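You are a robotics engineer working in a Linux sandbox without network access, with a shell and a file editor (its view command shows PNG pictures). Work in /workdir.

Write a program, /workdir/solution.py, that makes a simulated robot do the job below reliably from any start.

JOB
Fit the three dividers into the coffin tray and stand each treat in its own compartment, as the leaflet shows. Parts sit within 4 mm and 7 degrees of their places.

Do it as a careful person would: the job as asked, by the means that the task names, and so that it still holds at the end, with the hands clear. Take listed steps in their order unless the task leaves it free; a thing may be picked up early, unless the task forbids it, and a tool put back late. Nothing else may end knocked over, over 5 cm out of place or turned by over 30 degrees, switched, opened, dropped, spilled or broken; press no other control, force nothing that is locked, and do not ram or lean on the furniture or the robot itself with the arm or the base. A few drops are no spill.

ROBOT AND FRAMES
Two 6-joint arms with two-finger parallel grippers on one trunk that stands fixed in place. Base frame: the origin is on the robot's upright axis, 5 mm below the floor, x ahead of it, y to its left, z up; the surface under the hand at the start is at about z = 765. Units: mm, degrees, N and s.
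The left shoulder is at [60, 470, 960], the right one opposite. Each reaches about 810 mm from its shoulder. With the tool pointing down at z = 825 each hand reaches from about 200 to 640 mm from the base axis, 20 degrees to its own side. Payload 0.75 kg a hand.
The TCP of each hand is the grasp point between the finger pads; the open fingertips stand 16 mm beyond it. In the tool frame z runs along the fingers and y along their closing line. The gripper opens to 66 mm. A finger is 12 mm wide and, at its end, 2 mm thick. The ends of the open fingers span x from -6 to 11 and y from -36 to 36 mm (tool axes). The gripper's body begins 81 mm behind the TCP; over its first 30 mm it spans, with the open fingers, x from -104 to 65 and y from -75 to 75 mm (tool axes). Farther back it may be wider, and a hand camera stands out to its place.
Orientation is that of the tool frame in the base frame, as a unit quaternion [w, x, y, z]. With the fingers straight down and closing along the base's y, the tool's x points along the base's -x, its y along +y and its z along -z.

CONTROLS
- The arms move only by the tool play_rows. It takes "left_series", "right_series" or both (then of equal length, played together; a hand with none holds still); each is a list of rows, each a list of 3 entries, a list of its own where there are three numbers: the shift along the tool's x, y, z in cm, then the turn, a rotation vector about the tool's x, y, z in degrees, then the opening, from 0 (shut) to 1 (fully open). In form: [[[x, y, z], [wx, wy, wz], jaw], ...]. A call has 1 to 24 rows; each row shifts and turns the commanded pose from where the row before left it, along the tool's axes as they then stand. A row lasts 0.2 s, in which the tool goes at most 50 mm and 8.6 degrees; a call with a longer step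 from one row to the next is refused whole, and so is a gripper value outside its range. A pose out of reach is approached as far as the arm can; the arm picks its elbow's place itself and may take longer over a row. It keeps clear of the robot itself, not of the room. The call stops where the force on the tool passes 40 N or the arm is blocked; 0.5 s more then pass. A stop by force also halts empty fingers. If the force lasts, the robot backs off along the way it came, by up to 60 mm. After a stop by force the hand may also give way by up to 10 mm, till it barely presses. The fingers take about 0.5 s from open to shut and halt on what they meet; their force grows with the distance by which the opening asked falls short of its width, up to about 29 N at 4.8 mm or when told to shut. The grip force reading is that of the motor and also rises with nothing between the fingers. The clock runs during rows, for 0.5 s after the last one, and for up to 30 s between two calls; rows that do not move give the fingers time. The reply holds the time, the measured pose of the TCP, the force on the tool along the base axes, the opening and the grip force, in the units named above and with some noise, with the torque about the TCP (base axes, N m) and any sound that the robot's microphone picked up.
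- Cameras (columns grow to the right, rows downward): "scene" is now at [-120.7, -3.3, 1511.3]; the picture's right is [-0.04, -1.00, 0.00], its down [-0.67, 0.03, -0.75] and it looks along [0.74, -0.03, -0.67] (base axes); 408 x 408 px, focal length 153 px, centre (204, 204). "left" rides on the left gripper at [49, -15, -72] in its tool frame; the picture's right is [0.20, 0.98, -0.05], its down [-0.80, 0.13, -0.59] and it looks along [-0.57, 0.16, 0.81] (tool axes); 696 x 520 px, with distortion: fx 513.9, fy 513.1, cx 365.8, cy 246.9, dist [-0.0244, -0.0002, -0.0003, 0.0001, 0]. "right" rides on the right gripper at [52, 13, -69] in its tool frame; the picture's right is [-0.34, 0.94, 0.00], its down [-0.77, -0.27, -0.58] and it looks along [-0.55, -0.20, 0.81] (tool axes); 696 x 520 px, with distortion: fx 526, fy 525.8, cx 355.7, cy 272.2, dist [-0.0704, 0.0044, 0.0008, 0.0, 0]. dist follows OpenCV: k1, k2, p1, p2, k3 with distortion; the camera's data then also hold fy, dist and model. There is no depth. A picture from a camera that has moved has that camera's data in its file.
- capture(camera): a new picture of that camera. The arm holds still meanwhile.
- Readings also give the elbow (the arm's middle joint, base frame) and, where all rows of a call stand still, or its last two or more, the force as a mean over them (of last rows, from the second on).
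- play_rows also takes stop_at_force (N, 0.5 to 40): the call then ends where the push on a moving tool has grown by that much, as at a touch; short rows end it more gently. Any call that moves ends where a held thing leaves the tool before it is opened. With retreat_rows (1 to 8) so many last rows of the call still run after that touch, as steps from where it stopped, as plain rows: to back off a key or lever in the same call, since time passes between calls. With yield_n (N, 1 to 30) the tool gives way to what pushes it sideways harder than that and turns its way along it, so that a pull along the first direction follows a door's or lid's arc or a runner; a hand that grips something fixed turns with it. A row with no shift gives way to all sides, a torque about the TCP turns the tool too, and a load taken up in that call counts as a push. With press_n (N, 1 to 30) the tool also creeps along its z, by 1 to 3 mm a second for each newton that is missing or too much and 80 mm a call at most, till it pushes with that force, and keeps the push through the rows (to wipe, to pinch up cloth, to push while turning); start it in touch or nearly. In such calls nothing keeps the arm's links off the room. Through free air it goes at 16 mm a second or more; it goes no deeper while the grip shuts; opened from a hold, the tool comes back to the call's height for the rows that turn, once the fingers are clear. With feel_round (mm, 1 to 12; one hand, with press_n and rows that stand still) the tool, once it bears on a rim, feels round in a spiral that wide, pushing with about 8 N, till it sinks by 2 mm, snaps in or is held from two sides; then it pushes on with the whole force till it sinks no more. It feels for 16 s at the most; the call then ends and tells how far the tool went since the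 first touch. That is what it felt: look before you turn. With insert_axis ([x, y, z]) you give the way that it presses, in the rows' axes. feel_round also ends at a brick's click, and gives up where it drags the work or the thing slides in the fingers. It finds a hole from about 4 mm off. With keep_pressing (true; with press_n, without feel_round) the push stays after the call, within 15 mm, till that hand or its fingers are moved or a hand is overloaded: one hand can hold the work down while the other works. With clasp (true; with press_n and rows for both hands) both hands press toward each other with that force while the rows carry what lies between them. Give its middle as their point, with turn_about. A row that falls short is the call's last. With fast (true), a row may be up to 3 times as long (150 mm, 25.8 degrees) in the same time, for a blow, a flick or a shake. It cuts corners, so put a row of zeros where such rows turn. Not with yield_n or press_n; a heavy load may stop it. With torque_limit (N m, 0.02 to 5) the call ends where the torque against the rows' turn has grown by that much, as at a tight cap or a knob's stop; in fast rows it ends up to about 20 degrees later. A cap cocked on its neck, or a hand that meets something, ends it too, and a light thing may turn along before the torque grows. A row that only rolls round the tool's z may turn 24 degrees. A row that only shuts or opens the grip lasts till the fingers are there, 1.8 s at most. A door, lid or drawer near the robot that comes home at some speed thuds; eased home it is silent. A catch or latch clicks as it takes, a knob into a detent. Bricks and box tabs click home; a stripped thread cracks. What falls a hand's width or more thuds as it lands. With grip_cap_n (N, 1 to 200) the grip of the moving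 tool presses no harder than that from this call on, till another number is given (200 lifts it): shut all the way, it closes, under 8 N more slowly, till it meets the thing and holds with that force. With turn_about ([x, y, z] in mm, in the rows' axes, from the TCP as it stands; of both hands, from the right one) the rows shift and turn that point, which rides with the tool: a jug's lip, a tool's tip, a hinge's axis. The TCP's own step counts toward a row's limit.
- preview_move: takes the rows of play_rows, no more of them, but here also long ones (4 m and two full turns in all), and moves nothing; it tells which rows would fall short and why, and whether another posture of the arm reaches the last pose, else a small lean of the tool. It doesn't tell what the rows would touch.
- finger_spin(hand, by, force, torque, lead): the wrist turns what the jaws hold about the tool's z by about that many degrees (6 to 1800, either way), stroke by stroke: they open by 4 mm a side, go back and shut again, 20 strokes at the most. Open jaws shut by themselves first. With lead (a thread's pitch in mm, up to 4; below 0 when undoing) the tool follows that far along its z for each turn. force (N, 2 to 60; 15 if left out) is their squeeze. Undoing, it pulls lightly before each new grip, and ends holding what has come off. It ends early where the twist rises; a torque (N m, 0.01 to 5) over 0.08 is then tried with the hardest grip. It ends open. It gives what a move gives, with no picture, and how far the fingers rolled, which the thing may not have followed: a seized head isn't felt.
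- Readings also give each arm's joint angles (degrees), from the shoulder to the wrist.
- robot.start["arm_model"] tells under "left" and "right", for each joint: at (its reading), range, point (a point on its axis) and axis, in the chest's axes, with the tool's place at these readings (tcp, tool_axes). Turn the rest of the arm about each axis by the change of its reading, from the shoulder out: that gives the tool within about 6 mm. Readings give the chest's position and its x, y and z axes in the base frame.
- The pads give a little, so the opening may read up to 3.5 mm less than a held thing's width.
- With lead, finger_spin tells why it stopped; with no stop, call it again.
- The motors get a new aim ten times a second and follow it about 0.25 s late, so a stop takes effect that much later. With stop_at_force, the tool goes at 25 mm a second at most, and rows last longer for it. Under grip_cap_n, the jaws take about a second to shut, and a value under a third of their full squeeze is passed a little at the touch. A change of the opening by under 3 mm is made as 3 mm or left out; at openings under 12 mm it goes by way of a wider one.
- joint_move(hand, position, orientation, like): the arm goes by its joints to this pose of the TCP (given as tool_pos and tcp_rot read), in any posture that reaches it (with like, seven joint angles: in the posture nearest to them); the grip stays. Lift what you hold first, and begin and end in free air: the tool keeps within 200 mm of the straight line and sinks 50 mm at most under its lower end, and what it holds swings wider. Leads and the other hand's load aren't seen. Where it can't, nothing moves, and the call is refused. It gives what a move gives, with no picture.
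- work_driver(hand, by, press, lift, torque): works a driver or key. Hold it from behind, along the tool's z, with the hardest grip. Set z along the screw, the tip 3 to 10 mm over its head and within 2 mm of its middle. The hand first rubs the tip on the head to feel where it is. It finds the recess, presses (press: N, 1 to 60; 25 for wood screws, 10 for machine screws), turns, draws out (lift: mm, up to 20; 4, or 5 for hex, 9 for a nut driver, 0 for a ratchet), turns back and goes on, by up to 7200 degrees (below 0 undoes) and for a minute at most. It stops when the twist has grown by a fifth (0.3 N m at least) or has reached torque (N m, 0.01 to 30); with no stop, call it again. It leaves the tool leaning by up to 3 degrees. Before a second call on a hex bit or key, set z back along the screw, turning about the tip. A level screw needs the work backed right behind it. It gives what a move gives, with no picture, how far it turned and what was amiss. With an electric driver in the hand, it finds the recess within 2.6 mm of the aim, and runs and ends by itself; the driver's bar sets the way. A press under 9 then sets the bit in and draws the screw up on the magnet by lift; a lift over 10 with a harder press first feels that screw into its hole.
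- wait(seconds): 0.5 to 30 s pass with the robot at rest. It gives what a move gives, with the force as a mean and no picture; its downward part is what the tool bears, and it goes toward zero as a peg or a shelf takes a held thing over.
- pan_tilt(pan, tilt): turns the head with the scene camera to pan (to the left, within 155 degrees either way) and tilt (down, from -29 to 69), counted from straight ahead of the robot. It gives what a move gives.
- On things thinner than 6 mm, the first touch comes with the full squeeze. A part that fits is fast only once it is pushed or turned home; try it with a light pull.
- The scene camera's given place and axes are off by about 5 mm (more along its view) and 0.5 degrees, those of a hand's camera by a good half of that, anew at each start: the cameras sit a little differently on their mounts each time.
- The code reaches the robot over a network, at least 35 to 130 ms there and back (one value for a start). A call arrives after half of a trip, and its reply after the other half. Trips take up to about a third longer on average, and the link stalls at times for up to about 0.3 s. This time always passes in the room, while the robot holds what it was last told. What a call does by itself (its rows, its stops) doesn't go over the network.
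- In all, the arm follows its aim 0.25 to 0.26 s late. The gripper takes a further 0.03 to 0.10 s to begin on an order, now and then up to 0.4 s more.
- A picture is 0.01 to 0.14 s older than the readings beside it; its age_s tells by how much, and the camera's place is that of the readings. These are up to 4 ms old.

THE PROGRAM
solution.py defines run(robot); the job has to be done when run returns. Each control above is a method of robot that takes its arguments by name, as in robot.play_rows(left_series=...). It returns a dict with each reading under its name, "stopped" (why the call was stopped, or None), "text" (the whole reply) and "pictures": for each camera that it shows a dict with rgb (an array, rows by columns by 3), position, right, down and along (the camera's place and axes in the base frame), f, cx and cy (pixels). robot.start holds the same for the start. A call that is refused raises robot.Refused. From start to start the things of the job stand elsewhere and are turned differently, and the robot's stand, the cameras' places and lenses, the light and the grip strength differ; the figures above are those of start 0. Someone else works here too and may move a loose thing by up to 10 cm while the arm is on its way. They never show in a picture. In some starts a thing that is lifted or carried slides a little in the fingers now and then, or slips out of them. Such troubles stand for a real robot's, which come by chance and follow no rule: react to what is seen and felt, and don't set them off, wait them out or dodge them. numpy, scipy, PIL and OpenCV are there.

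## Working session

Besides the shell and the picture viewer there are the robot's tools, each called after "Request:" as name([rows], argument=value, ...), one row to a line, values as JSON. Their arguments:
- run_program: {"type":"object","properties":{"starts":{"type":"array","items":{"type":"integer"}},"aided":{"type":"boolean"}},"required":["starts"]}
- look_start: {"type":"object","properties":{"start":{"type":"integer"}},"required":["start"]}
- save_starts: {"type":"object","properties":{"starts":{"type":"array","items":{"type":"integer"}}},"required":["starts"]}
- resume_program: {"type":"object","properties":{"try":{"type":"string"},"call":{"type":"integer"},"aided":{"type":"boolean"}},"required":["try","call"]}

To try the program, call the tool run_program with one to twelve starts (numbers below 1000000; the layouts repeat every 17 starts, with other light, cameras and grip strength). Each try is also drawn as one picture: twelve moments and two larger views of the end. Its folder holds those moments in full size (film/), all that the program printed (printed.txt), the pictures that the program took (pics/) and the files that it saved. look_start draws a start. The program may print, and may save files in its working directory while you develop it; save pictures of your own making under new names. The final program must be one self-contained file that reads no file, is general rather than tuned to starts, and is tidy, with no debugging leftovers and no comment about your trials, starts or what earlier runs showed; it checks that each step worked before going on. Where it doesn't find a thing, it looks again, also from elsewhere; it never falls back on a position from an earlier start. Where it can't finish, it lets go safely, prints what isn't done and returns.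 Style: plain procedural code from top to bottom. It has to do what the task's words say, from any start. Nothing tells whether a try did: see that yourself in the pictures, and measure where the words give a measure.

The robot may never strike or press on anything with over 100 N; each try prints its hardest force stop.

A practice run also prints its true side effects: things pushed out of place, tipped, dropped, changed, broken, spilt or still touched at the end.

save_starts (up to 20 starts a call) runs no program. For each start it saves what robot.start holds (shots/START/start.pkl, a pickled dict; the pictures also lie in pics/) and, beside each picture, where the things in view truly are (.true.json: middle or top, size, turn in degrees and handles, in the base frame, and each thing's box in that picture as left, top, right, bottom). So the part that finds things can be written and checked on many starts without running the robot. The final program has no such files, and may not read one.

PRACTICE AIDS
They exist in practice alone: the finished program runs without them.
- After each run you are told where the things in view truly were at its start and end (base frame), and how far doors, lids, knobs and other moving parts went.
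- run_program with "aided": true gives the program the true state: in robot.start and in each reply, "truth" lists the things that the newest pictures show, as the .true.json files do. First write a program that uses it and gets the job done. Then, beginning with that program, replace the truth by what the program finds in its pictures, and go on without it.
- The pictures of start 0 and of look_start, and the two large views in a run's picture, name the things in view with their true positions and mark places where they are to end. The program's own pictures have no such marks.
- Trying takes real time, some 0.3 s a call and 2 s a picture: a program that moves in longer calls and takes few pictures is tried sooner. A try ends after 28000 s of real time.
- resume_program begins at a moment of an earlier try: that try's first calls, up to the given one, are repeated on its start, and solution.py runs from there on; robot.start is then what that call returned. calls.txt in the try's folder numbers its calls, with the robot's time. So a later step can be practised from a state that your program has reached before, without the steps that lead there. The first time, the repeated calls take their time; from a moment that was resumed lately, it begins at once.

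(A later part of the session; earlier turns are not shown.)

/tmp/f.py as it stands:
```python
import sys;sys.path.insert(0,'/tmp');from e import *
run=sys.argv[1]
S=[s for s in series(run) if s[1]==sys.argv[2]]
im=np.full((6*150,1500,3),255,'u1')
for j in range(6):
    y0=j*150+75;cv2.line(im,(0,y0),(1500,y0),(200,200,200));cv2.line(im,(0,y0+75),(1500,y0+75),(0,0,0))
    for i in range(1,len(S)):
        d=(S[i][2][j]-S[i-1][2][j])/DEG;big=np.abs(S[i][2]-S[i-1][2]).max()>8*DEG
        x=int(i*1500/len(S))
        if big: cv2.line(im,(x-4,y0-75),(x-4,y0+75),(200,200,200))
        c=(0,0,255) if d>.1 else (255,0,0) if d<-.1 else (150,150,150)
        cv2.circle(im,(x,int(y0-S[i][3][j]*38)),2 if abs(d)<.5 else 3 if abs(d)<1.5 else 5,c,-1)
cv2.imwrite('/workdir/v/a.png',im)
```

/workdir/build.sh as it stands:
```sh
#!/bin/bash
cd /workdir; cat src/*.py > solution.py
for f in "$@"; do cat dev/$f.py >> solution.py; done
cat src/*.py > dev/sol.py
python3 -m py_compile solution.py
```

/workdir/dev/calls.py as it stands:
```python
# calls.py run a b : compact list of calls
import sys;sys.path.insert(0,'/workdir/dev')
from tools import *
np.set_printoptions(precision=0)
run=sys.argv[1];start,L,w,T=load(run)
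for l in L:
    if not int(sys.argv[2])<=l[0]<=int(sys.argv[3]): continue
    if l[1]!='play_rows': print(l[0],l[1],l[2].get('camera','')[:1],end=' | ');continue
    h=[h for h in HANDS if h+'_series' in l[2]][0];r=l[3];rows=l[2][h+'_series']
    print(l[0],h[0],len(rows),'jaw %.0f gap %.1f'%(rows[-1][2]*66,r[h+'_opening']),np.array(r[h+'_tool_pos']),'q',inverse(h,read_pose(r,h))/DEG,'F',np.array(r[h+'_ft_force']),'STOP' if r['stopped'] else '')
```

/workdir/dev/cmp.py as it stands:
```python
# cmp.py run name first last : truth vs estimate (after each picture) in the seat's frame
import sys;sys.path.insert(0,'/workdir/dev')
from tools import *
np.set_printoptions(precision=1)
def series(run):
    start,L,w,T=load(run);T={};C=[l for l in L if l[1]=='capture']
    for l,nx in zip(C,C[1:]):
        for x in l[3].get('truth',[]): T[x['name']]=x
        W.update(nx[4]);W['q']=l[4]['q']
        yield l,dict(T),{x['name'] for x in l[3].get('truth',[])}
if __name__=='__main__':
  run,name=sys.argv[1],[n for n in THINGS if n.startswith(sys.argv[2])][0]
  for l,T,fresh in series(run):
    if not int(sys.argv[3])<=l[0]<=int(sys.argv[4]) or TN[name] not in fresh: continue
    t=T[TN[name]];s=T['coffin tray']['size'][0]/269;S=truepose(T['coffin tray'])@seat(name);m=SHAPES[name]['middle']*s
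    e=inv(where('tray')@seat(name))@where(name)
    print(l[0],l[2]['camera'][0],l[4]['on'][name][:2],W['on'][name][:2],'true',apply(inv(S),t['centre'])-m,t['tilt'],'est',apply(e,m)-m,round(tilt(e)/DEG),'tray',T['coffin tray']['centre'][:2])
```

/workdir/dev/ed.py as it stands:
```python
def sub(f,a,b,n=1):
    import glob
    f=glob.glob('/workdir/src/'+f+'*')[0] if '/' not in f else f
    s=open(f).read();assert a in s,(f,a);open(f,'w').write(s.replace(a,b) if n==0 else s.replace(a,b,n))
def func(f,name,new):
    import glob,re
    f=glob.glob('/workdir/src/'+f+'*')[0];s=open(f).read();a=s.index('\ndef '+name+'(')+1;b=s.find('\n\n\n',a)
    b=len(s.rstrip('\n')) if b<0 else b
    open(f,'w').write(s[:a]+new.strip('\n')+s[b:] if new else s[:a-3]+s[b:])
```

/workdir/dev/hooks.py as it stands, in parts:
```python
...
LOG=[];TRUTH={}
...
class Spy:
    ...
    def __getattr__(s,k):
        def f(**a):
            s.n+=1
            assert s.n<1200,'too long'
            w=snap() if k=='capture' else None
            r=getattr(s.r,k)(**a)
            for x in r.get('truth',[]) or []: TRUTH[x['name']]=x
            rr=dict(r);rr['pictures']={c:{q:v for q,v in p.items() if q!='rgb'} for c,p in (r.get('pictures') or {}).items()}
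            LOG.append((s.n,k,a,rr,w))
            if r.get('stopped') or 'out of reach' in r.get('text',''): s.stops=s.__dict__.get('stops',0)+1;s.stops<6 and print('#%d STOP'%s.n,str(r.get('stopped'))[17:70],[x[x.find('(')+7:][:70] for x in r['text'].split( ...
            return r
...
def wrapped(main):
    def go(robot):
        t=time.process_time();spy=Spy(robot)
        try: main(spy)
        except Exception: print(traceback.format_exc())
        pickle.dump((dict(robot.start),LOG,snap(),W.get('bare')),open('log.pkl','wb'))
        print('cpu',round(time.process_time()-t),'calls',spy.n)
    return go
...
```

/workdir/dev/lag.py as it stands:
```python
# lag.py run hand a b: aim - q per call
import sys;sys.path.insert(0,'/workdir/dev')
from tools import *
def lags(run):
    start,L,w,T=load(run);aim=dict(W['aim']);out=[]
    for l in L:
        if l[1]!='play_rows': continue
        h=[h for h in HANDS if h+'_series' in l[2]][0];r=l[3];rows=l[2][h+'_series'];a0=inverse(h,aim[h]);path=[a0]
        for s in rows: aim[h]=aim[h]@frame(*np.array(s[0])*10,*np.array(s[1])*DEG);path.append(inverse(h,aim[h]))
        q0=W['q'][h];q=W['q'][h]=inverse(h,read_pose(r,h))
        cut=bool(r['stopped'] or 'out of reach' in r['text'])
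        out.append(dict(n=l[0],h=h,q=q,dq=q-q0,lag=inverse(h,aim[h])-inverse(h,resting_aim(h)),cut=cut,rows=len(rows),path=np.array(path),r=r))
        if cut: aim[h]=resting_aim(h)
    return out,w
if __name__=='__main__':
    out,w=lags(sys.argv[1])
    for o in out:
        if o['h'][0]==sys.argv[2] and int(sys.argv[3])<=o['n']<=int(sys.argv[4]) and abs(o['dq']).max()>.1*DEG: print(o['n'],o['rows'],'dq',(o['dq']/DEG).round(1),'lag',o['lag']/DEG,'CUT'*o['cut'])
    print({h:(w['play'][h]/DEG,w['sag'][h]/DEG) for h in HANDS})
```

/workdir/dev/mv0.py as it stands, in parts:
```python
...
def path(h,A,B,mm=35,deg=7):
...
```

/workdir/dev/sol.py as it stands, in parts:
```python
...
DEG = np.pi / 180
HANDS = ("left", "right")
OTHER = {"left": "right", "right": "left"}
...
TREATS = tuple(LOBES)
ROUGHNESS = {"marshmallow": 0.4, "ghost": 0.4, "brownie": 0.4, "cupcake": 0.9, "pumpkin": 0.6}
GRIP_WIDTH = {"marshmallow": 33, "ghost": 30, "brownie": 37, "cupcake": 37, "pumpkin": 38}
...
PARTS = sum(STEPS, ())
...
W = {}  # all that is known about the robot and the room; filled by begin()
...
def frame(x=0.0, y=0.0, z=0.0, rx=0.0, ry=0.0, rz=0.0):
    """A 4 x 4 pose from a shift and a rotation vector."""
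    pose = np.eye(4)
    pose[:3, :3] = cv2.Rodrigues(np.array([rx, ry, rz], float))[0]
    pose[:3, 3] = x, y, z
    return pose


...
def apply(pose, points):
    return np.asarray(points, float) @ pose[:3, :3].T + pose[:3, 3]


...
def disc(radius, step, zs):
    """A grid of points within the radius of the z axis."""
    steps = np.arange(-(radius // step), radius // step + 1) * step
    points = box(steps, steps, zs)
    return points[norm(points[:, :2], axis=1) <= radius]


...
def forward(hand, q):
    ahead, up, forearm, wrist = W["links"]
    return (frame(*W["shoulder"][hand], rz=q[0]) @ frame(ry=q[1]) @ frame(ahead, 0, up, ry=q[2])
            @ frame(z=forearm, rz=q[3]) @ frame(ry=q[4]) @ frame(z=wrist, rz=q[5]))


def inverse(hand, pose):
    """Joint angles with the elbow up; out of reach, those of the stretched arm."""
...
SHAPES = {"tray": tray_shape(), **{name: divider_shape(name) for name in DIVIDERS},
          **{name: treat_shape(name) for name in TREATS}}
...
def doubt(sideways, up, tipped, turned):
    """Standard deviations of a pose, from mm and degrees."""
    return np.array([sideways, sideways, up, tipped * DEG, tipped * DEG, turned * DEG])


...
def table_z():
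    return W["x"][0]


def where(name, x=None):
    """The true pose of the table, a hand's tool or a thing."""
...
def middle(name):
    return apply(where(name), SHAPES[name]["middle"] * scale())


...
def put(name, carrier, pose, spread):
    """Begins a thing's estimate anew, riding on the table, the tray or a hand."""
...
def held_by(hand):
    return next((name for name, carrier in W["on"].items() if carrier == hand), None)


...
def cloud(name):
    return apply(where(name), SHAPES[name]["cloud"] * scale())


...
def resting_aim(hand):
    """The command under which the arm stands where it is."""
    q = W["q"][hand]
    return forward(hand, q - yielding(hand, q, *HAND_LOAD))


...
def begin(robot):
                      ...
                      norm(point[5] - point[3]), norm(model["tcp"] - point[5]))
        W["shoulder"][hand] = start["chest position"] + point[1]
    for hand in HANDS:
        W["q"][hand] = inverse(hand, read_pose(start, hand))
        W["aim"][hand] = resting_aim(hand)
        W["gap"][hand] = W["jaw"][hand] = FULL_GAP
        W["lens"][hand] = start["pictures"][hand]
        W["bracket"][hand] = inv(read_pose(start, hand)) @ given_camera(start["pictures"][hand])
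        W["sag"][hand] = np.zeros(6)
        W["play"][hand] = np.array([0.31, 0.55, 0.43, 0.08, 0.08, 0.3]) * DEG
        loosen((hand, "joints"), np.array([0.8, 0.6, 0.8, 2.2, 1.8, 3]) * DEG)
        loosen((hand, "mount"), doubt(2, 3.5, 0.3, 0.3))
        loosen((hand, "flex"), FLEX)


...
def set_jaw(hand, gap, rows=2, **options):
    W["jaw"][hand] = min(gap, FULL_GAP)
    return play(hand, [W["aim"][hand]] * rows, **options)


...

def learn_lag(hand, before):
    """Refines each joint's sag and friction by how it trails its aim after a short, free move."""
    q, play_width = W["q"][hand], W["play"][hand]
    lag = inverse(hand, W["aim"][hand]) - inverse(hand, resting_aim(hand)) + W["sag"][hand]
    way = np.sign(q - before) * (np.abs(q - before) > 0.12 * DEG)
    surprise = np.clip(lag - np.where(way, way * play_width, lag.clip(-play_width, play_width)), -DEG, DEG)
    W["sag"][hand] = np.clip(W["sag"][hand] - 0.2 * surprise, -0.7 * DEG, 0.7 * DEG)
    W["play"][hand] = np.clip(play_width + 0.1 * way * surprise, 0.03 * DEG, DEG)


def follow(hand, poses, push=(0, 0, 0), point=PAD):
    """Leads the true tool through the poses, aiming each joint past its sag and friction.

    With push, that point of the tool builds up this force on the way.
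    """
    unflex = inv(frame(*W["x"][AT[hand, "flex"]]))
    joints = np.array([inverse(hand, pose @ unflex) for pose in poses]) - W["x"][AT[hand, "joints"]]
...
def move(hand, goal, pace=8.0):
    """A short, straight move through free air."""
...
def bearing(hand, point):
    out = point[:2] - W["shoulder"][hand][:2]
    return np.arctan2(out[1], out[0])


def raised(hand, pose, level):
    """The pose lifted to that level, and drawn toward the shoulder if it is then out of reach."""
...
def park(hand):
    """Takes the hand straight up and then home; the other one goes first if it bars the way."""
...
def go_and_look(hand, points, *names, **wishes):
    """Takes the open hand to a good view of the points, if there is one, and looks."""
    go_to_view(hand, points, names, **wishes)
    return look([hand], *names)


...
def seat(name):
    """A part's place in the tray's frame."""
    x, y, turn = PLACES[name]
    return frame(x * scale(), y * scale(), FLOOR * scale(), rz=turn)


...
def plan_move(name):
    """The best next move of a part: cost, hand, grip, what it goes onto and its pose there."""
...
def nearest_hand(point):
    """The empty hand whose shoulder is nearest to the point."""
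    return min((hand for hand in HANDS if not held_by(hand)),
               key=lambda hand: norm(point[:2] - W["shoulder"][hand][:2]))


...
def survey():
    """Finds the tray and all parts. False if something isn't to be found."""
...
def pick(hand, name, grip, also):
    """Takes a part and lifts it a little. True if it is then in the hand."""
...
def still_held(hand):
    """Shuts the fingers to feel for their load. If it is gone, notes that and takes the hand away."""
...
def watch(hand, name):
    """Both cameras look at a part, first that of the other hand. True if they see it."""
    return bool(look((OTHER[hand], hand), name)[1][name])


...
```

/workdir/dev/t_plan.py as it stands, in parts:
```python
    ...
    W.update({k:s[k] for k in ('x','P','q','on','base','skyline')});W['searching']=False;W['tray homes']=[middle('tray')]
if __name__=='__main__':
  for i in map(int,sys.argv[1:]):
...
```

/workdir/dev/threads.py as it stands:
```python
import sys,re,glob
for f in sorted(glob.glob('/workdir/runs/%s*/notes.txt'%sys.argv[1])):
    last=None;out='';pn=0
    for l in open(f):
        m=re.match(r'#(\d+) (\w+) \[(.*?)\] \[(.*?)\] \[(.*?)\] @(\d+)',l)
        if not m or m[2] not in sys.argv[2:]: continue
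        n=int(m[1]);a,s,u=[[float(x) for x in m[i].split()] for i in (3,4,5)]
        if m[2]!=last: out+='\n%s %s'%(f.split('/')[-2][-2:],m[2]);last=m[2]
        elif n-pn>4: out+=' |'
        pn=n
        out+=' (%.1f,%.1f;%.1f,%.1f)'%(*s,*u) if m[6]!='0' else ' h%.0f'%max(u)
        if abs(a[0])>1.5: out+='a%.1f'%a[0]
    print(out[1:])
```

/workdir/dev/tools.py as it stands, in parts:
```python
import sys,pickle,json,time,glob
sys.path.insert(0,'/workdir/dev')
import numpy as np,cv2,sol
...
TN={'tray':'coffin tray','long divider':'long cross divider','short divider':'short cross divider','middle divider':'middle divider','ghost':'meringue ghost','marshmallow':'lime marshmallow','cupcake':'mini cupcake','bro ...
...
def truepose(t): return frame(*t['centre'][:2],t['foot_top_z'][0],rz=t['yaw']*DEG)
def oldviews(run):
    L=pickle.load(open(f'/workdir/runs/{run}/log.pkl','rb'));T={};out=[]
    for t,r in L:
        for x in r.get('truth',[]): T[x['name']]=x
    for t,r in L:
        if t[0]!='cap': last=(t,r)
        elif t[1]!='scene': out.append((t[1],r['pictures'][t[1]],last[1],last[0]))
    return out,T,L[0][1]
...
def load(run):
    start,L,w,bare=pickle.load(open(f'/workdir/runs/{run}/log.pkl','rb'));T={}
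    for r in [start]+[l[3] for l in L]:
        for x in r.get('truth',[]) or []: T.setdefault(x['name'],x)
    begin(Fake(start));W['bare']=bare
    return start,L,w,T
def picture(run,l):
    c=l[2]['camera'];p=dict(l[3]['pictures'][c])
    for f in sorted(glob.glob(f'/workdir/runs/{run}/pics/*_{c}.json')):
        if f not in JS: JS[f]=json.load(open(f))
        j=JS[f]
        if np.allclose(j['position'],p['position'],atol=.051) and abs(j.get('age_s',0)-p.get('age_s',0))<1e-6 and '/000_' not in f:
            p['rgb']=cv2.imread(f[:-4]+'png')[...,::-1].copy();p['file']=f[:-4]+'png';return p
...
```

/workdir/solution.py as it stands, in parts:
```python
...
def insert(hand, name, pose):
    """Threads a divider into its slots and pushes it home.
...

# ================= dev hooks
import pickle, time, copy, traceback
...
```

```bash
cd /workdir && cat > dev/replay.py <<'EOF'
# replay(run, hook): runs the run's own solution.py on its logged replies
import sys,os;sys.path.insert(0,'/workdir/dev')
import tools,pickle,numpy as np
class Stop(Exception): pass
class Player:
    class Refused(Exception): pass
    def __init__(s,run,until=1e9):
        s.run=run;s.start,s.L,_,_=pickle.load(open(f'/workdir/runs/{run}/log.pkl','rb'));s.n=0;s.tags={};s.until=until
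    def __getattr__(s,k):
        def f(**a):
            if s.n>=min(s.until,len(s.L)): raise Stop
            l=s.L[s.n];s.n+=1
            assert l[1]==k and all(np.shape(a[q]) if isinstance(a[q],str) and 0 else (len(a[q])==len(l[2][q]) if 'series' in q else a[q]==l[2][q]) for q in a),('diverged',s.n)
            fr=sys._getframe(1);st=[]
            while fr: st.append(fr.f_code.co_name);fr=fr.f_back
            s.tags[s.n]=st;r=dict(l[3])
            if k=='capture': r['pictures']={a['camera']:tools.picture(s.run,l)}
            return r
        return f
def replay(run,until=1e9,hook=None):
    g={};exec(open(f'/workdir/runs/{run}/solution.py').read().split('# ================= dev hooks')[0],g);p=Player(run,until)
    if hook: hook(g,p)
    try: g['run'](p)
    except Stop: pass
    except AssertionError as e: print(run,e)
    return g,p
if __name__=='__main__':
    for run in sys.argv[1:]:
        g,p=replay(run);pickle.dump(p.tags,open(f'/workdir/runs/{run}/tags.pkl','wb'));print(run,p.n,len(p.L))
EOF
export OMP_NUM_THREADS=1 OPENBLAS_NUM_THREADS=1; (python3 dev/replay.py 015_start5{1,2,3,4,5,6} & python3 dev/replay.py 015_start5{7,8,9} 015_start6{0,1,2}; wait) 2>&1 | grep -v "All div"
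```

```text
015_start51 ('diverged', 195)
015_start51 195 395
015_start52 ('diverged', 171)
015_start52 171 443
015_start53 ('diverged', 413)
015_start53 413 542
015_start54 ('diverged', 167)
015_start54 167 490
015_start55 ('diverged', 134)
015_start55 134 502
015_start56 ('diverged', 114)
015_start56 114 438
015_start57 ('diverged', 209)
015_start57 209 653
015_start58 452 453
015_start59 ('diverged', 152)
015_start59 152 637
015_start60 ('diverged', 228)
015_start60 228 506
015_start61 ('diverged', 124)
015_start61 124 587
015_start62 ('diverged', 88)
015_start62 88 387
```

```bash
cd /workdir && python3 - <<'EOF'
import sys;sys.path.insert(0,'/workdir/dev')
from ed import *
sub('/workdir/dev/replay.py',"all(np.shape(a[q]) if isinstance(a[q],str) and 0 else (len(a[q])==len(l[2][q]) if 'series' in q else a[q]==l[2][q]) for q in a)","all(q in l[2] and (abs(len(a[q])-len(l[2][q]))<3 if 'series' in q else a[q]==l[2][q]) for q in a)")
sub('/workdir/dev/hooks.py',"            LOG.append((s.n,k,a,rr,w))\n","            rr['stack']=[f.name for f in traceback.extract_stack()][::-1];rr['aim']=copy.deepcopy(W['aim'])\n            LOG.append((s.n,k,a,rr,w))\n")
EOF
export OMP_NUM_THREADS=1 OPENBLAS_NUM_THREADS=1; (python3 dev/replay.py 015_start5{1,2,3,4,5,6} & python3 dev/replay.py 015_start5{7,8,9} 015_start6{0,1,2}; wait) 2>&1 | grep -v "All div" | grep -v diverged
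```

```text
015_start51 245 395
015_start52 173 443
015_start53 416 542
015_start54 167 490
015_start55 135 502
015_start56 114 438
015_start57 209 653
015_start58 452 453
015_start59 235 637
015_start60 288 506
015_start61 124 587
015_start62 89 387
```

```bash
cd /workdir && cat > dev/t_lag.py <<'EOF'
import sys;sys.path.insert(0,'/workdir/dev')
from lag import *
D=[]
for run in ['015_start%d'%i for i in range(51,63)]:
    out,w=lags(run);tags=pickle.load(open(f'runs/{run}/tags.pkl','rb'))
    for o in out:
        if o['n'] in tags: o['tag']=tags[o['n']];o['run']=run;o['reach']=norm((forward(o['h'],o['q'])[:3,3]-W['shoulder'][o['h']])[:2]);D.append(o)
pickle.dump(D,open('/tmp/D.pkl','wb'))
M=[o for o in D if 'move' in o['tag']];print(len(M))
lag=np.array([o['lag'] for o in M])/DEG;dq=np.array([o['dq'] for o in M])/DEG;reach=np.array([o['reach'] for o in M])
for j in range(6):
    s=''
    for lo,hi in ((-99,-2),(-2,-.5),(-.5,-.12),(-.12,-.04),(-.04,.04),(.04,.12),(.12,.5),(.5,2),(2,99)):
        k=(dq[:,j]>lo)&(dq[:,j]<=hi);s+=' %5.2f±%.2f(%3d)'%(lag[k,j].mean(),lag[k,j].std(),k.sum())
    print(j,s)
for j in (1,2):
  for lo,hi in ((0,450),(450,520),(520,580),(580,800)):
    k=(reach>lo)&(reach<hi);print(j,lo,['%.2f±%.2f(%d)'%(lag[kk,j].mean(),lag[kk,j].std(),kk.sum()) for kk in (k&(dq[:,j]<-.12),k&(dq[:,j]>.12))])
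EOF
python3 dev/t_lag.py 2>&1 | grep -v -i warn
```

```text
516
0  -0.31±0.08( 13) -0.30±0.13( 23) -0.29±0.10( 28) -0.16±0.23( 50) -0.03±0.19(273)  0.13±0.24( 47)  0.29±0.14( 31)  0.28±0.17( 35)  0.32±0.15( 16)
1  -0.99±0.18( 54) -1.18±0.27( 21) -0.89±0.39( 29) -0.33±0.57( 43) -0.13±0.68(106)  0.10±0.51( 40)  0.52±0.33( 69)  0.60±0.31( 44)  0.52±0.24(110)
2  -0.35±0.43( 35) -0.36±0.49( 84) -0.42±0.45( 72) -0.09±0.57( 35) -0.03±0.69( 62)  0.10±0.58( 33)  0.24±0.50( 71)  0.36±0.45( 80)  0.41±0.42( 44)
3  -0.15±0.23( 16) -0.08±0.27( 45) -0.02±0.23( 99) -0.06±0.22( 58) -0.02±0.22( 82)  0.05±0.25( 49)  0.07±0.22(103)  0.06±0.35( 47)  0.31±0.37( 17)
4  -0.12±0.35(135) -0.01±0.34( 82) -0.06±0.36( 75) -0.07±0.38( 24)  0.03±0.41( 36)  0.10±0.37( 20)  0.07±0.34( 60) -0.13±0.39( 25)  0.02±0.28( 59)
5  -0.33±0.29( 26) -0.17±0.36( 57) -0.08±0.25( 84)  0.05±0.33( 39) -0.06±0.26( 73)  0.08±0.33( 61)  0.16±0.29( 86)  0.22±0.31( 67)  0.18±0.27( 23)
1 0 ['-0.90±0.18(18)', '0.43±0.18(34)']
1 450 ['-1.00±0.20(20)', '0.55±0.22(41)']
1 520 ['-1.00±0.35(35)', '0.51±0.29(88)']
1 580 ['-1.06±0.31(31)', '0.62±0.33(60)']
2 0 ['-0.40±0.17(31)', '0.40±0.37(21)']
2 450 ['-0.47±0.37(29)', '0.21±0.46(26)']
2 520 ['-0.43±0.49(71)', '0.40±0.40(67)']
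2 580 ['-0.26±0.54(60)', '0.28±0.53(81)']
```

```bash
cd /workdir && cat > dev/t_lag2.py <<'EOF'
import sys;sys.path.insert(0,'/workdir/dev')
from lag import *
load('015_start51')
M=[o for o in pickle.load(open('/tmp/D.pkl','rb')) if 'move' in o['tag']]
def ev(p0,s0,gs,gp,leak,clipv=.7):
    E=[];st={}
    for o in M:
        h=o['h'];s=st.setdefault((o['run'],h),dict(p=np.array(p0)*DEG,s=np.array(s0)*DEG,d=np.zeros(3)));q=o['q'];qb=q-o['dq']
        a0=q+o['lag'];a=inverse(h,frame(*s['d'])@forward(h,a0));eff=a+s['s']
        pred=np.clip(qb,eff-s['p'],eff+s['p']);E.append((forward(h,pred)-forward(h,q))[:3,3])
        lag=eff-q;way=np.sign(o['dq'])*(abs(o['dq'])>.12*DEG)
        sur=np.clip(lag-np.where(way,way*s['p'],lag.clip(-s['p'],s['p'])),-DEG,DEG)
        s['s']=s['s']-gs*sur;s['p']=np.clip(s['p']+gp*way*sur,.03*DEG,DEG)
        eff=a+s['s'];s['d']=s['d']+leak*(forward(h,eff-np.array(s0)*DEG)-forward(h,a))[:3,3]
        s['s']=np.clip(eff-inverse(h,frame(*s['d'])@forward(h,a0)),-clipv*DEG,clipv*DEG)
    E=np.array(E);return np.sqrt((E**2).mean(0)),np.sqrt((E**2).sum(1).mean())
old=[0.31,0.55,0.43,0.08,0.08,0.3];new=[.3,.76,.37,.08,.08,.2];s0=[0,.22,0,0,0,0]
print('old',ev(old,[0]*6,.2,.1,0))
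for gs,gp,leak in ((0,0,0),(.1,.03,0),(.2,.1,0),(.2,.03,0),(.3,.03,0),(.2,.03,.2),(.3,.03,.2),(.2,.03,.5),(.3,.03,.5),(.2,.03,1),(.3,.03,1),(.4,.03,1),(.3,0,1),(.3,.08,1)): print(gs,gp,leak,ev(new,s0,gs,gp,leak))
EOF
python3 dev/t_lag2.py 2>&1 | grep -v -i warn
```

```text
old (array([0.94, 0.87, 1.9 ]), np.float64(2.291866644702072))
0 0 0 (array([1.15, 1.01, 1.65]), np.float64(2.2528971188369673))
0.1 0.03 0 (array([0.93, 0.84, 1.37]), np.float64(1.8550804737103055))
0.2 0.1 0 (array([0.97, 0.87, 1.43]), np.float64(1.9357333186065782))
0.2 0.03 0 (array([0.91, 0.82, 1.36]), np.float64(1.8275337900792656))
0.3 0.03 0 (array([0.92, 0.83, 1.4 ]), np.float64(1.8645508623347442))
0.2 0.03 0.2 (array([0.88, 0.81, 1.34]), np.float64(1.8008004315576949))
0.3 0.03 0.2 (array([0.89, 0.82, 1.38]), np.float64(1.8348832947859346))
0.2 0.03 0.5 (array([0.89, 0.81, 1.35]), np.float64(1.8049969633357956))
0.3 0.03 0.5 (array([0.89, 0.82, 1.39]), np.float64(1.8382690475306154))
0.2 0.03 1 (array([0.89, 0.81, 1.35]), np.float64(1.8079025194241904))
0.3 0.03 1 (array([0.89, 0.82, 1.38]), np.float64(1.8376618555580941))
0.4 0.03 1 (array([0.9 , 0.84, 1.44]), np.float64(1.8971893814208363))
0.3 0 1 (array([0.88, 0.8 , 1.37]), np.float64(1.8127357247893938))
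0.3 0.08 1 (array([0.94, 0.86, 1.45]), np.float64(1.9253131521920581))
```

```bash
cd /workdir && cat > /tmp/e.py <<'EOF'
import sys;sys.path.insert(0,'/workdir/dev')
from ed import *
func('60','learn_lag','''
def learn_lag(hand, before):
    """Refines each joint's sag and friction by how it trails its aim after a short, free move.

    A sag that lasts is put down to the noted command, which drifts.
    """
    q, play_width, aim = W["q"][hand], W["play"][hand], W["aim"][hand]
    target = inverse(hand, aim) + W["sag"][hand]
    lag = target - inverse(hand, resting_aim(hand))
    way = np.sign(q - before) * (np.abs(q - before) > 0.12 * DEG)
    surprise = np.clip(lag - np.where(way, way * play_width, lag.clip(-play_width, play_width)), -DEG, DEG)
    target -= 0.2 * surprise
    W["aim"][hand] = frame(*0.25 * (forward(hand, target) - aim)[:3, 3]) @ aim
    W["sag"][hand] = np.clip(target - inverse(hand, W["aim"][hand]), -0.7 * DEG, 0.7 * DEG)
    W["play"][hand] = np.clip(play_width + 0.03 * way * surprise, 0.03 * DEG, DEG)
''')
sub('60','W["sag"][hand] = np.zeros(6)','W["sag"][hand] = np.array([0, 0.22, 0, 0, 0, 0]) * DEG')
sub('60','[0.31, 0.55, 0.43, 0.08, 0.08, 0.3]','[0.3, 0.76, 0.37, 0.08, 0.08, 0.2]')
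EOF
python3 /tmp/e.py; ./build.sh hooks trace; python3 dev/cmp.py 015_start60 cup 360 395; python3 dev/cmp.py 015_start61 cup 365 440;  python3 dev/show.py 015_start61 cup 2 4 388 389 388r 389r
```

```text
360 l ri ri true [-2.1  0.8 40.6] 1 est [-2.1  1.  45.9] 1 tray [456.0, -79.0]
361 r ri ri true [-2.1  0.8 40.6] 1 est [-2.2  0.9 42.9] 1 tray [456.0, -79.0]
366 l ri ri true [-1.  -0.   3.6] 2 est [-0.7 -0.4  5.3] 0 tray [456.0, -79.0]
367 r ri tr true [-1.  -0.   3.6] 2 est [ 0.9 -0.3  0. ] 0 tray [456.0, -79.0]
382 l tr tr true [ 0.9  1.3 -0.4] 0 est [ 0.9 -0.3  0. ] 0 tray [456.0, -79.0]
383 r tr tr true [ 0.9  1.3 -0.4] 0 est [0.9 1.7 0.3] 0 tray [456.0, -79.0]
388 r tr tr true [ 0.9  1.3 -0.4] 0 est [0.9 1.7 0.3] 0 tray [456.0, -79.0]
391 r tr tr true [ 0.9  1.3 -0.4] 0 est [0.9 1.7 0.3] 0 tray [456.0, -79.0]
394 r tr tr true [ 0.9  1.3 -0.4] 0 est [1.6 0.2 2.9] 0 tray [456.0, -79.0]
371 r le le true [ 0.6  1.5 44.5] 1 est [ 0.8  0.9 43.9] 0 tray [482.0, 77.0]
372 l le le true [ 0.6  1.5 44.5] 1 est [ 0.3  0.8 44.6] 2 tray [482.0, 77.0]
377 r le le true [-1.4  1.5  3.5] 1 est [-1.5  0.4  4.1] 0 tray [482.0, 77.0]
378 l le tr true [-1.4  1.5  3.5] 1 est [ 0.1 -0.3 -0. ] 0 tray [482.0, 77.0]
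388 r tr tr true [0.6 1.5 0.5] 0 est [ 0.1 -0.3 -0. ] 0 tray [482.0, 77.0]
389 l tr tr true [0.6 1.5 0.5] 0 est [0.3 2.7 0.4] 0 tray [482.0, 77.0]
394 l tr tr true [0.6 1.5 0.5] 0 est [0.3 2.7 0.4] 0 tray [482.0, 77.0]
397 l tr tr true [0.6 1.5 0.5] 0 est [0.3 2.7 0.4] 0 tray [482.0, 77.0]
400 l tr tr true [0.6 1.5 0.5] 0 est [-0.   0.4  5. ] 0 tray [482.0, 77.0]
403 s tr tr true [0.6 1.5 0.5] 0 est [-0.   0.4  5. ] 0 tray [482.0, 77.0]
406 l tr tr true [0.6 1.5 0.5] 0 est [ 0.9 -1.5  5.5] 3 tray [482.0, 77.0]
408 l tr le true [0.6 1.5 0.5] 0 est [ 0.8 -9.7 35.3] 2 tray [482.0, 77.0]
419 r le le true [-0.3  5.5 39.5] 2 est [-0.5  2.6 44.1] 0 tray [482.0, 77.0]
420 l le le true [-0.3  5.5 39.5] 2 est [-0.1  3.3 40.4] 1 tray [482.0, 77.0]
424 r le le true [-1.3  2.5  2.5] 3 est [-1.3  0.7  3.1] 0 tray [482.0, 77.0]
425 l le tr true [-1.3  2.5  2.5] 3 est [-0.3  0.6  0. ] 0 tray [482.0, 77.0]
435 r tr tr true [0.7 3.5 0.5] 0 est [-0.3  0.6  0. ] 0 tray [482.0, 77.0]
436 l tr tr true [0.7 3.5 0.5] 0 est [-0.   4.8 -0.3] 0 tray [482.0, 77.0]
440 l tr tr true [0.7 3.5 0.5] 0 est [ 0.1  4.5 -0. ] 0 tray [482.0, 77.0]
```

View /workdir/v/a.png

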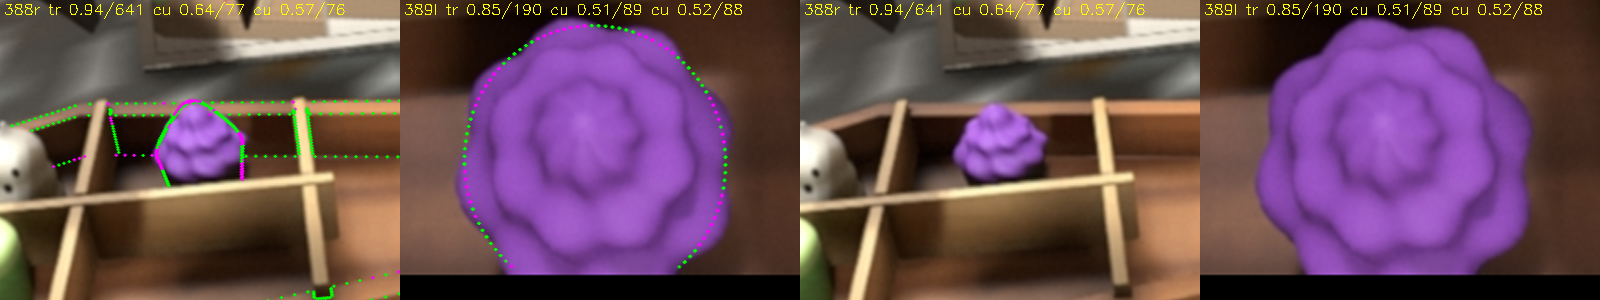

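```bash
cd /workdir && cat > dev/t_treat.py <<'EOF'
# est-true of treats in the two-camera looks just before lowering and just after release, for several settings
import sys;sys.path.insert(0,'/workdir/dev')
from tools import *
import os
name=[n for n in TREATS if n.startswith(sys.argv[1])][0];settings=sys.argv[2:]
runs=[r for r in sorted(os.listdir('/workdir/runs')) if r[:3] in('014','015','016')]
res={}
op=sol.prepare
for run in runs:
    start,L,w,T=load(run);T={}
    for a,b in zip(L,L[1:]):
        for l in (a,b):
            for x in l[3].get('truth',[]) or []: T[x['name']]=x
        if not(a[1]==b[1]=='capture' and 'scene' not in (a[2]['camera'],b[2]['camera'])) or name not in a[4]['on'] or TN[name] not in T: continue
        W.update(pickle.loads(pickle.dumps(a[4])));h=b[2]['camera']
        if norm(where(h)[:2,3]-middle(name)[:2])>45 or W['on'][name] not in(h,'tray') or norm((where('tray')@seat(name)-where(name))[:3,3])>15 or (W['on'][name]=='tray' and held_by(h)): continue
        pics={l[2]['camera']:picture(run,l) for l in (a,b)};W['robot'].capture=lambda camera:{'pictures':pics};cache={}
        sol.prepare=lambda p,hh:cache.setdefault(hh,None) or cache.__setitem__(hh,op(p,hh)) or cache[hh]
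        for s in settings:
            exec(s,sol.__dict__);W.update(pickle.loads(pickle.dumps(a[4])));fits=[];of=sol.fit_views
            def fv(v,n):
                g=of(v,n)
                if n==name: fits.append(g.mean() if len(g) else 0)
                return g
            sol.fit_views=fv;ok=watch(h,name);sol.fit_views=of
            e=apply(inv(where('tray')),middle(name))-apply(inv(truepose(T['coffin tray'])),T[TN[name]]['centre'])
            res.setdefault((s,W['on'][name]=='tray'),[]).append(np.r_[e,max(fits),ok])
for (s,k),E in res.items():
    E=np.array(E);print(s[-40:],'free' if k else 'held',len(E),'mean',E[:,:3].mean(0),'sd',E[:,:3].std(0),'max %.1f'%norm(E[:,:2],axis=1).max(),'q %.2f min %.2f'%(E[:,3].mean(),E[:,3].min()),'miss',int((E[:,4]==0).sum()))
EOF
export OMP_NUM_THREADS=1 OPENBLAS_NUM_THREADS=1; (python3 dev/t_treat.py cup 'ROUGHNESS["cupcake"]=0.9' 'ROUGHNESS["cupcake"]=1.2' 'ROUGHNESS["cupcake"]=1.5' 'ROUGHNESS["cupcake"]=2' ; python3 dev/t_treat.py pum 'ROUGHNESS["pumpkin"]=0.6' 'ROUGHNESS["pumpkin"]=0.9') > /tmp/a.txt & (for n in gho mar bro; do echo $n; python3 dev/t_treat.py $n 'ROUGHNESS.update(dict.fromkeys(TREATS,.4))' 'ROUGHNESS.update(dict.fromkeys(TREATS,.6))'; done) > /tmp/b.txt; wait; cat /tmp/a.txt /tmp/b.txt
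```

```text
ROUGHNESS["cupcake"]=0.9 held 21 mean [-0.21  0.02  0.34] sd [0.4  0.74 0.55] max 1.7 q 0.87 min 0.74 miss 0
ROUGHNESS["cupcake"]=1.2 held 21 mean [-0.2   0.02  0.34] sd [0.4  0.73 0.54] max 1.7 q 0.94 min 0.84 miss 0
ROUGHNESS["cupcake"]=1.5 held 21 mean [-0.19  0.01  0.34] sd [0.39 0.72 0.52] max 1.7 q 0.96 min 0.88 miss 0
ROUGHNESS["cupcake"]=2 held 21 mean [-0.18 -0.01  0.33] sd [0.4  0.69 0.53] max 1.7 q 0.98 min 0.93 miss 0
ROUGHNESS["cupcake"]=0.9 free 21 mean [-0.53  0.4   0.16] sd [0.51 0.62 0.45] max 1.7 q 0.75 min 0.57 miss 2
ROUGHNESS["cupcake"]=1.2 free 21 mean [-0.4   0.21  0.23] sd [0.44 0.54 0.42] max 1.5 q 0.85 min 0.71 miss 0
ROUGHNESS["cupcake"]=1.5 free 21 mean [-0.35  0.2   0.24] sd [0.37 0.55 0.41] max 1.4 q 0.93 min 0.79 miss 0
ROUGHNESS["cupcake"]=2 free 21 mean [-0.33  0.19  0.22] sd [0.37 0.55 0.39] max 1.5 q 0.99 min 0.94 miss 0
ROUGHNESS["pumpkin"]=0.6 held 18 mean [-0.21  0.17 -0.87] sd [0.58 0.61 0.55] max 1.3 q 0.91 min 0.71 miss 0
ROUGHNESS["pumpkin"]=0.9 held 18 mean [-0.21  0.18 -0.88] sd [0.58 0.61 0.54] max 1.3 q 0.96 min 0.77 miss 0
ROUGHNESS["pumpkin"]=0.6 free 18 mean [-0.24  0.07 -0.24] sd [0.51 0.48 0.35] max 1.5 q 0.90 min 0.84 miss 0
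ROUGHNESS["pumpkin"]=0.9 free 18 mean [-0.23  0.09 -0.24] sd [0.51 0.48 0.34] max 1.5 q 0.97 min 0.94 miss 0
gho
UGHNESS.update(dict.fromkeys(TREATS,.4)) held 17 mean [-0.13 -0.07 -0.87] sd [0.51 0.62 0.47] max 1.3 q 0.83 min 0.60 miss 1
UGHNESS.update(dict.fromkeys(TREATS,.6)) held 17 mean [-0.13 -0.07 -0.86] sd [0.51 0.62 0.47] max 1.3 q 0.88 min 0.71 miss 0
UGHNESS.update(dict.fromkeys(TREATS,.4)) free 17 mean [-0.18 -0.29 -0.13] sd [0.29 0.73 0.57] max 1.5 q 0.87 min 0.55 miss 1
UGHNESS.update(dict.fromkeys(TREATS,.6)) free 17 mean [-0.18 -0.29 -0.12] sd [0.28 0.72 0.56] max 1.4 q 0.90 min 0.58 miss 1
mar
UGHNESS.update(dict.fromkeys(TREATS,.4)) held 17 mean [-0.06 -0.55  0.35] sd [0.43 0.77 0.6 ] max 2.1 q 0.90 min 0.65 miss 1
UGHNESS.update(dict.fromkeys(TREATS,.6)) held 17 mean [-0.05 -0.55  0.34] sd [0.43 0.77 0.6 ] max 2.1 q 0.92 min 0.66 miss 0
UGHNESS.update(dict.fromkeys(TREATS,.4)) free 17 mean [-0.14 -0.23  0.61] sd [0.41 0.7  0.39] max 1.5 q 0.94 min 0.86 miss 0
UGHNESS.update(dict.fromkeys(TREATS,.6)) free 17 mean [-0.14 -0.21  0.58] sd [0.41 0.69 0.39] max 1.4 q 0.96 min 0.91 miss 0
bro
UGHNESS.update(dict.fromkeys(TREATS,.4)) held 19 mean [-0.04 -0.1  -0.15] sd [0.7  0.55 0.95] max 1.9 q 0.82 min 0.71 miss 1
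UGHNESS.update(dict.fromkeys(TREATS,.6)) held 19 mean [-0.04 -0.11 -0.16] sd [0.7  0.55 0.93] max 1.9 q 0.86 min 0.73 miss 0
UGHNESS.update(dict.fromkeys(TREATS,.4)) free 19 mean [-0.18  0.16  0.44] sd [0.61 0.39 0.55] max 2.0 q 0.86 min 0.78 miss 0
UGHNESS.update(dict.fromkeys(TREATS,.6)) free 19 mean [-0.18  0.16  0.39] sd [0.6  0.38 0.53] max 2.0 q 0.88 min 0.75 miss 0
```

```bash
cd /workdir && python3 - <<'EOF'
import sys;sys.path.insert(0,'/workdir/dev')
from ed import *
sub('00','{"marshmallow": 0.4, "ghost": 0.4, "brownie": 0.4, "cupcake": 0.9, "pumpkin": 0.6}','{"marshmallow": 0.5, "ghost": 0.5, "brownie": 0.5, "cupcake": 1.3, "pumpkin": 0.7}')
EOF
./build.sh hooks trace; python3 dev/calls.py 015_start57 229 240 | cut -c1-70; python3 dev/show.py 015_start57 gho 1 4 230 234 234r 235r; cp v/a.png v/b.png;  python3 dev/show.py 015_start59 gho 1 4 405 409 409r 410r; python3 -c "
import cv2,numpy as np
cv2.imwrite('v/a.png',np.vstack([cv2.imread('v/b.png'),cv2.imread('v/a.png')]))"
```

```text
229 r 2 jaw 66 gap 66.0 [ 305. -245.  905.] q [ 43.   3. 118.  -1.  60
230 capture r | 231 r 24 jaw 66 gap 66.0 [ 433. -312.  867.] q [ 24.  
232 r 3 jaw 66 gap 66.0 [ 437. -314.  866.] q [ 23.  19. 103.  -2.  59
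233 r 2 jaw 66 gap 66.0 [ 436. -314.  866.] q [ 23.  19. 103.  -2.  59
234 capture r | 235 r 14 jaw 66 gap 66.0 [ 438. -313.  939.] q [ 23.  
236 r 2 jaw 66 gap 66.0 [ 438. -313.  939.] q [ 23.  14.  96.  -2.  71
237 r 24 jaw 66 gap 66.0 [ 307. -247.  908.] q [ 43.   3. 117.  -1.  6
238 r 3 jaw 66 gap 66.0 [ 303. -245.  907.] q [ 43.   2. 118.  -1.  60
239 r 2 jaw 66 gap 66.0 [ 303. -245.  907.] q [ 43.   2. 118.  -1.  60
240 capture r | 
```

View /workdir/v/a.png

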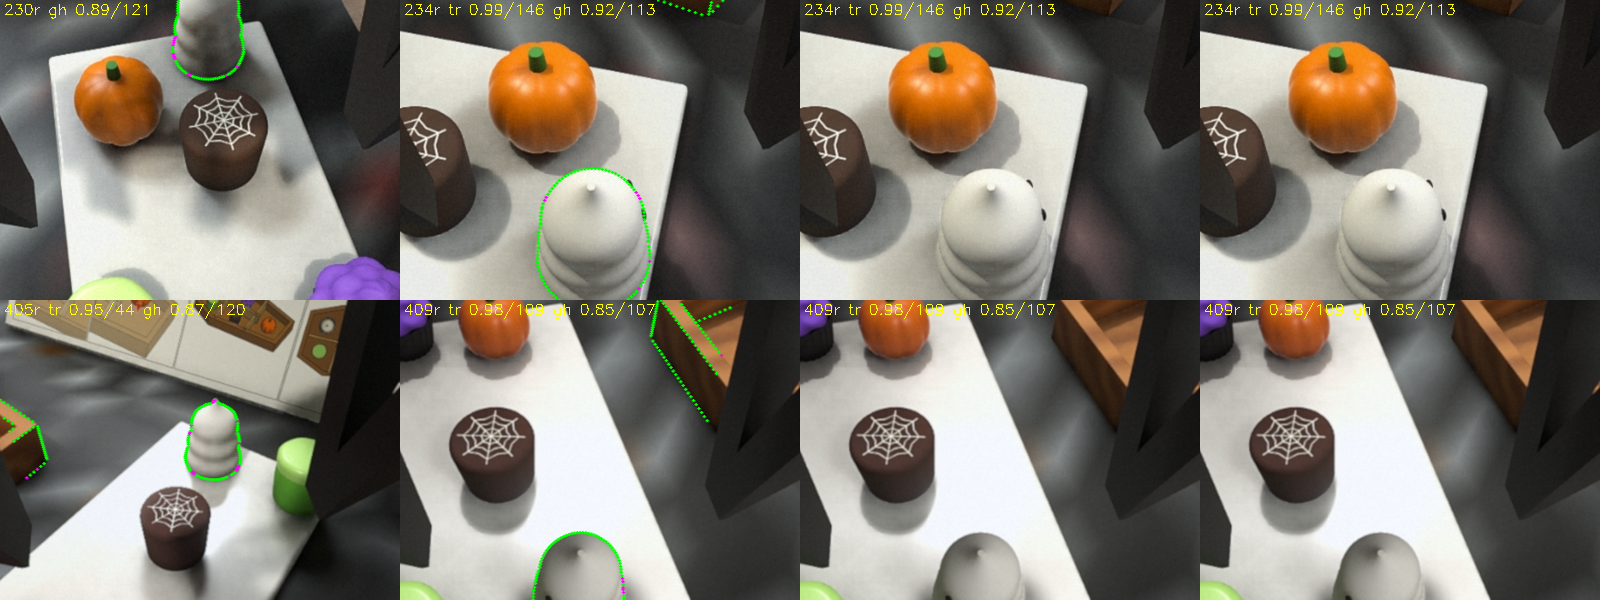

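```bash
cd /workdir && python3 dev/calls.py 012_start34 212 226 | cut -c1-110; python3 - <<'EOF'
import sys;sys.path.insert(0,'/workdir/dev')
from tools import *
start,L,w,T=load('012_start34')
for l in L[222:240]:
    for x in l[3].get('truth',[]) or []:
        if x['name']=='middle divider' and l[1]=='capture': print(l[0],x);break
    else: continue
    break
start,L,w,T=load('013_start40')
for a,l in zip(L,L[1:]):
    for h in HANDS:
        if l[1]=='play_rows' and h+'_series' in l[2] and l[3][h+'_opening']<2: print(l[0],a[3].get(h+'_tool_pos'),a[3].get(h+'_opening'),l[3][h+'_tool_pos'],l[3]['text'][-200:])
EOF
```

```text
212 l 11 jaw 66 gap 65.7 [407. 375. 864.] q [-17.  11. 116.   3.  52.  15.] F [-4.  0. -1.] 
213 l 2 jaw 66 gap 65.7 [408. 375. 864.] q [-17.  11. 116.   3.  52.  15.] F [-5.  1. -0.] 
214 capture l | 215 l 5 jaw 66 gap 65.7 [409. 372. 837.] q [-17.  15. 117.   3.  47.  15.] F [1. 0. 3.] 
216 capture l | 217 l 2 jaw 21 gap 21.3 [408. 372. 836.] q [-17.  15. 117.   3.  47.  14.] F [ 2. -1.  1.] 
218 l 7 jaw 21 gap 21.3 [409. 371. 804.] q [-17.  19. 118.   3.  41.  15.] F [ 1. -0.  1.] 
219 l 2 jaw 21 gap 21.3 [407. 371. 804.] q [-17.  19. 118.   3.  42.  15.] F [ 3. -0. -1.] 
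220 l 4 jaw 0 gap 3.9 [408. 371. 804.] q [-17.  19. 118.   3.  42.  15.] F [ 3. -1. -0.] 
221 l 5 jaw 0 gap 3.9 [406. 372. 828.] q [-17.  15. 118.   3.  46.  15.] F [-2.  0. -4.] 
222 l 24 jaw 0 gap 0.0 [405. 372. 855.] q [-17.  12. 116.   3.  51.  14.] F [ 0. -0.  1.] STOP
223 l 6 jaw 0 gap 0.0 [405. 372. 855.] q [-17.  12. 116.   3.  51.  14.] F [ 1. -1.  0.] 
224 l 9 jaw 0 gap 0.0 [405. 372. 893.] q [-17.   8. 113.   3.  58.  14.] F [ 0.  0. -3.] 
225 l 6 jaw 0 gap 0.0 [406. 372. 930.] q [-18.   5. 110.   3.  65.  14.] F [ 0. -0. -3.] 
226 l 2 jaw 66 gap 65.4 [406. 371. 931.] q [-18.   5. 109.   3.  65.  14.] F [-1. -0. -3.] 
229 {'name': 'middle divider', 'centre': [392.0, 358.0, 782.0], 'size': [172.0, 5.0, 30.0], 'yaw': 151.0, 'tilt': 90, 'foot_top_z': [779.0, 784.0]}
```

```bash
cd /workdir && cat > dev/drops.py <<'EOF'
def collect(robot):
    begin(robot);survey();rg=np.random.default_rng(int(table_z()*1000))
    for name in PARTS:
        if name in W['lost']: continue
        hand=nearest_hand(middle(name));park(OTHER[hand])
        if not go_and_look(hand,cloud(name),name)[1][name]: continue
        plan=plan_move(name)
        if plan is None: continue
        _,hand,grip,onto,pose=plan;park(OTHER[hand])
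        if not pick(hand,name,grip,()): continue
        share=rg.choice([0,0,rg.uniform(.3,1)]);way=((where(onto)@pose)-where(name))[:2,3]*share
        up=frame(z=rg.uniform(10,30)+(share>0)*25)@where(hand);move(hand,raised(hand,up,0),10)
        goal=frame(*way)@up@(frame(ry=rg.choice([-1,1])*28*DEG,rx=rg.uniform(-25,25)*DEG) if name in TREATS else frame(rz=rg.uniform(-10,10)*DEG))
        move(hand,raised(hand,goal,0),20);set_jaw(hand,66,rows=3);still_held(hand)
        spot=middle(name);hand,points=nearest_hand(spot),disc(100,44,(20,))+[*spot[:2],table_z()];park(OTHER[hand]);W['searching']=True
        for turn in (0,-40,40): go_and_look(hand,points,azimuth=bearing(hand,spot)+turn*DEG);LOG[-1][3]['drop']=name
        W['searching']=False;t=TRUTH[TN[name]];print(robot.n,name[:3],'%.1f'%share,t['tilt'],np.array(t['centre'])-[*spot[:2],table_z()])
        put(name,'table',frame(*t['centre'],rz=t['yaw']*DEG)@frame(rx=t['tilt']*DEG)@frame(*-SHAPES[name]['middle']),doubt(5,5,5,5))
run=wrapped(collect)
EOF
./build.sh hooks drops
```

```text
(no output)
```

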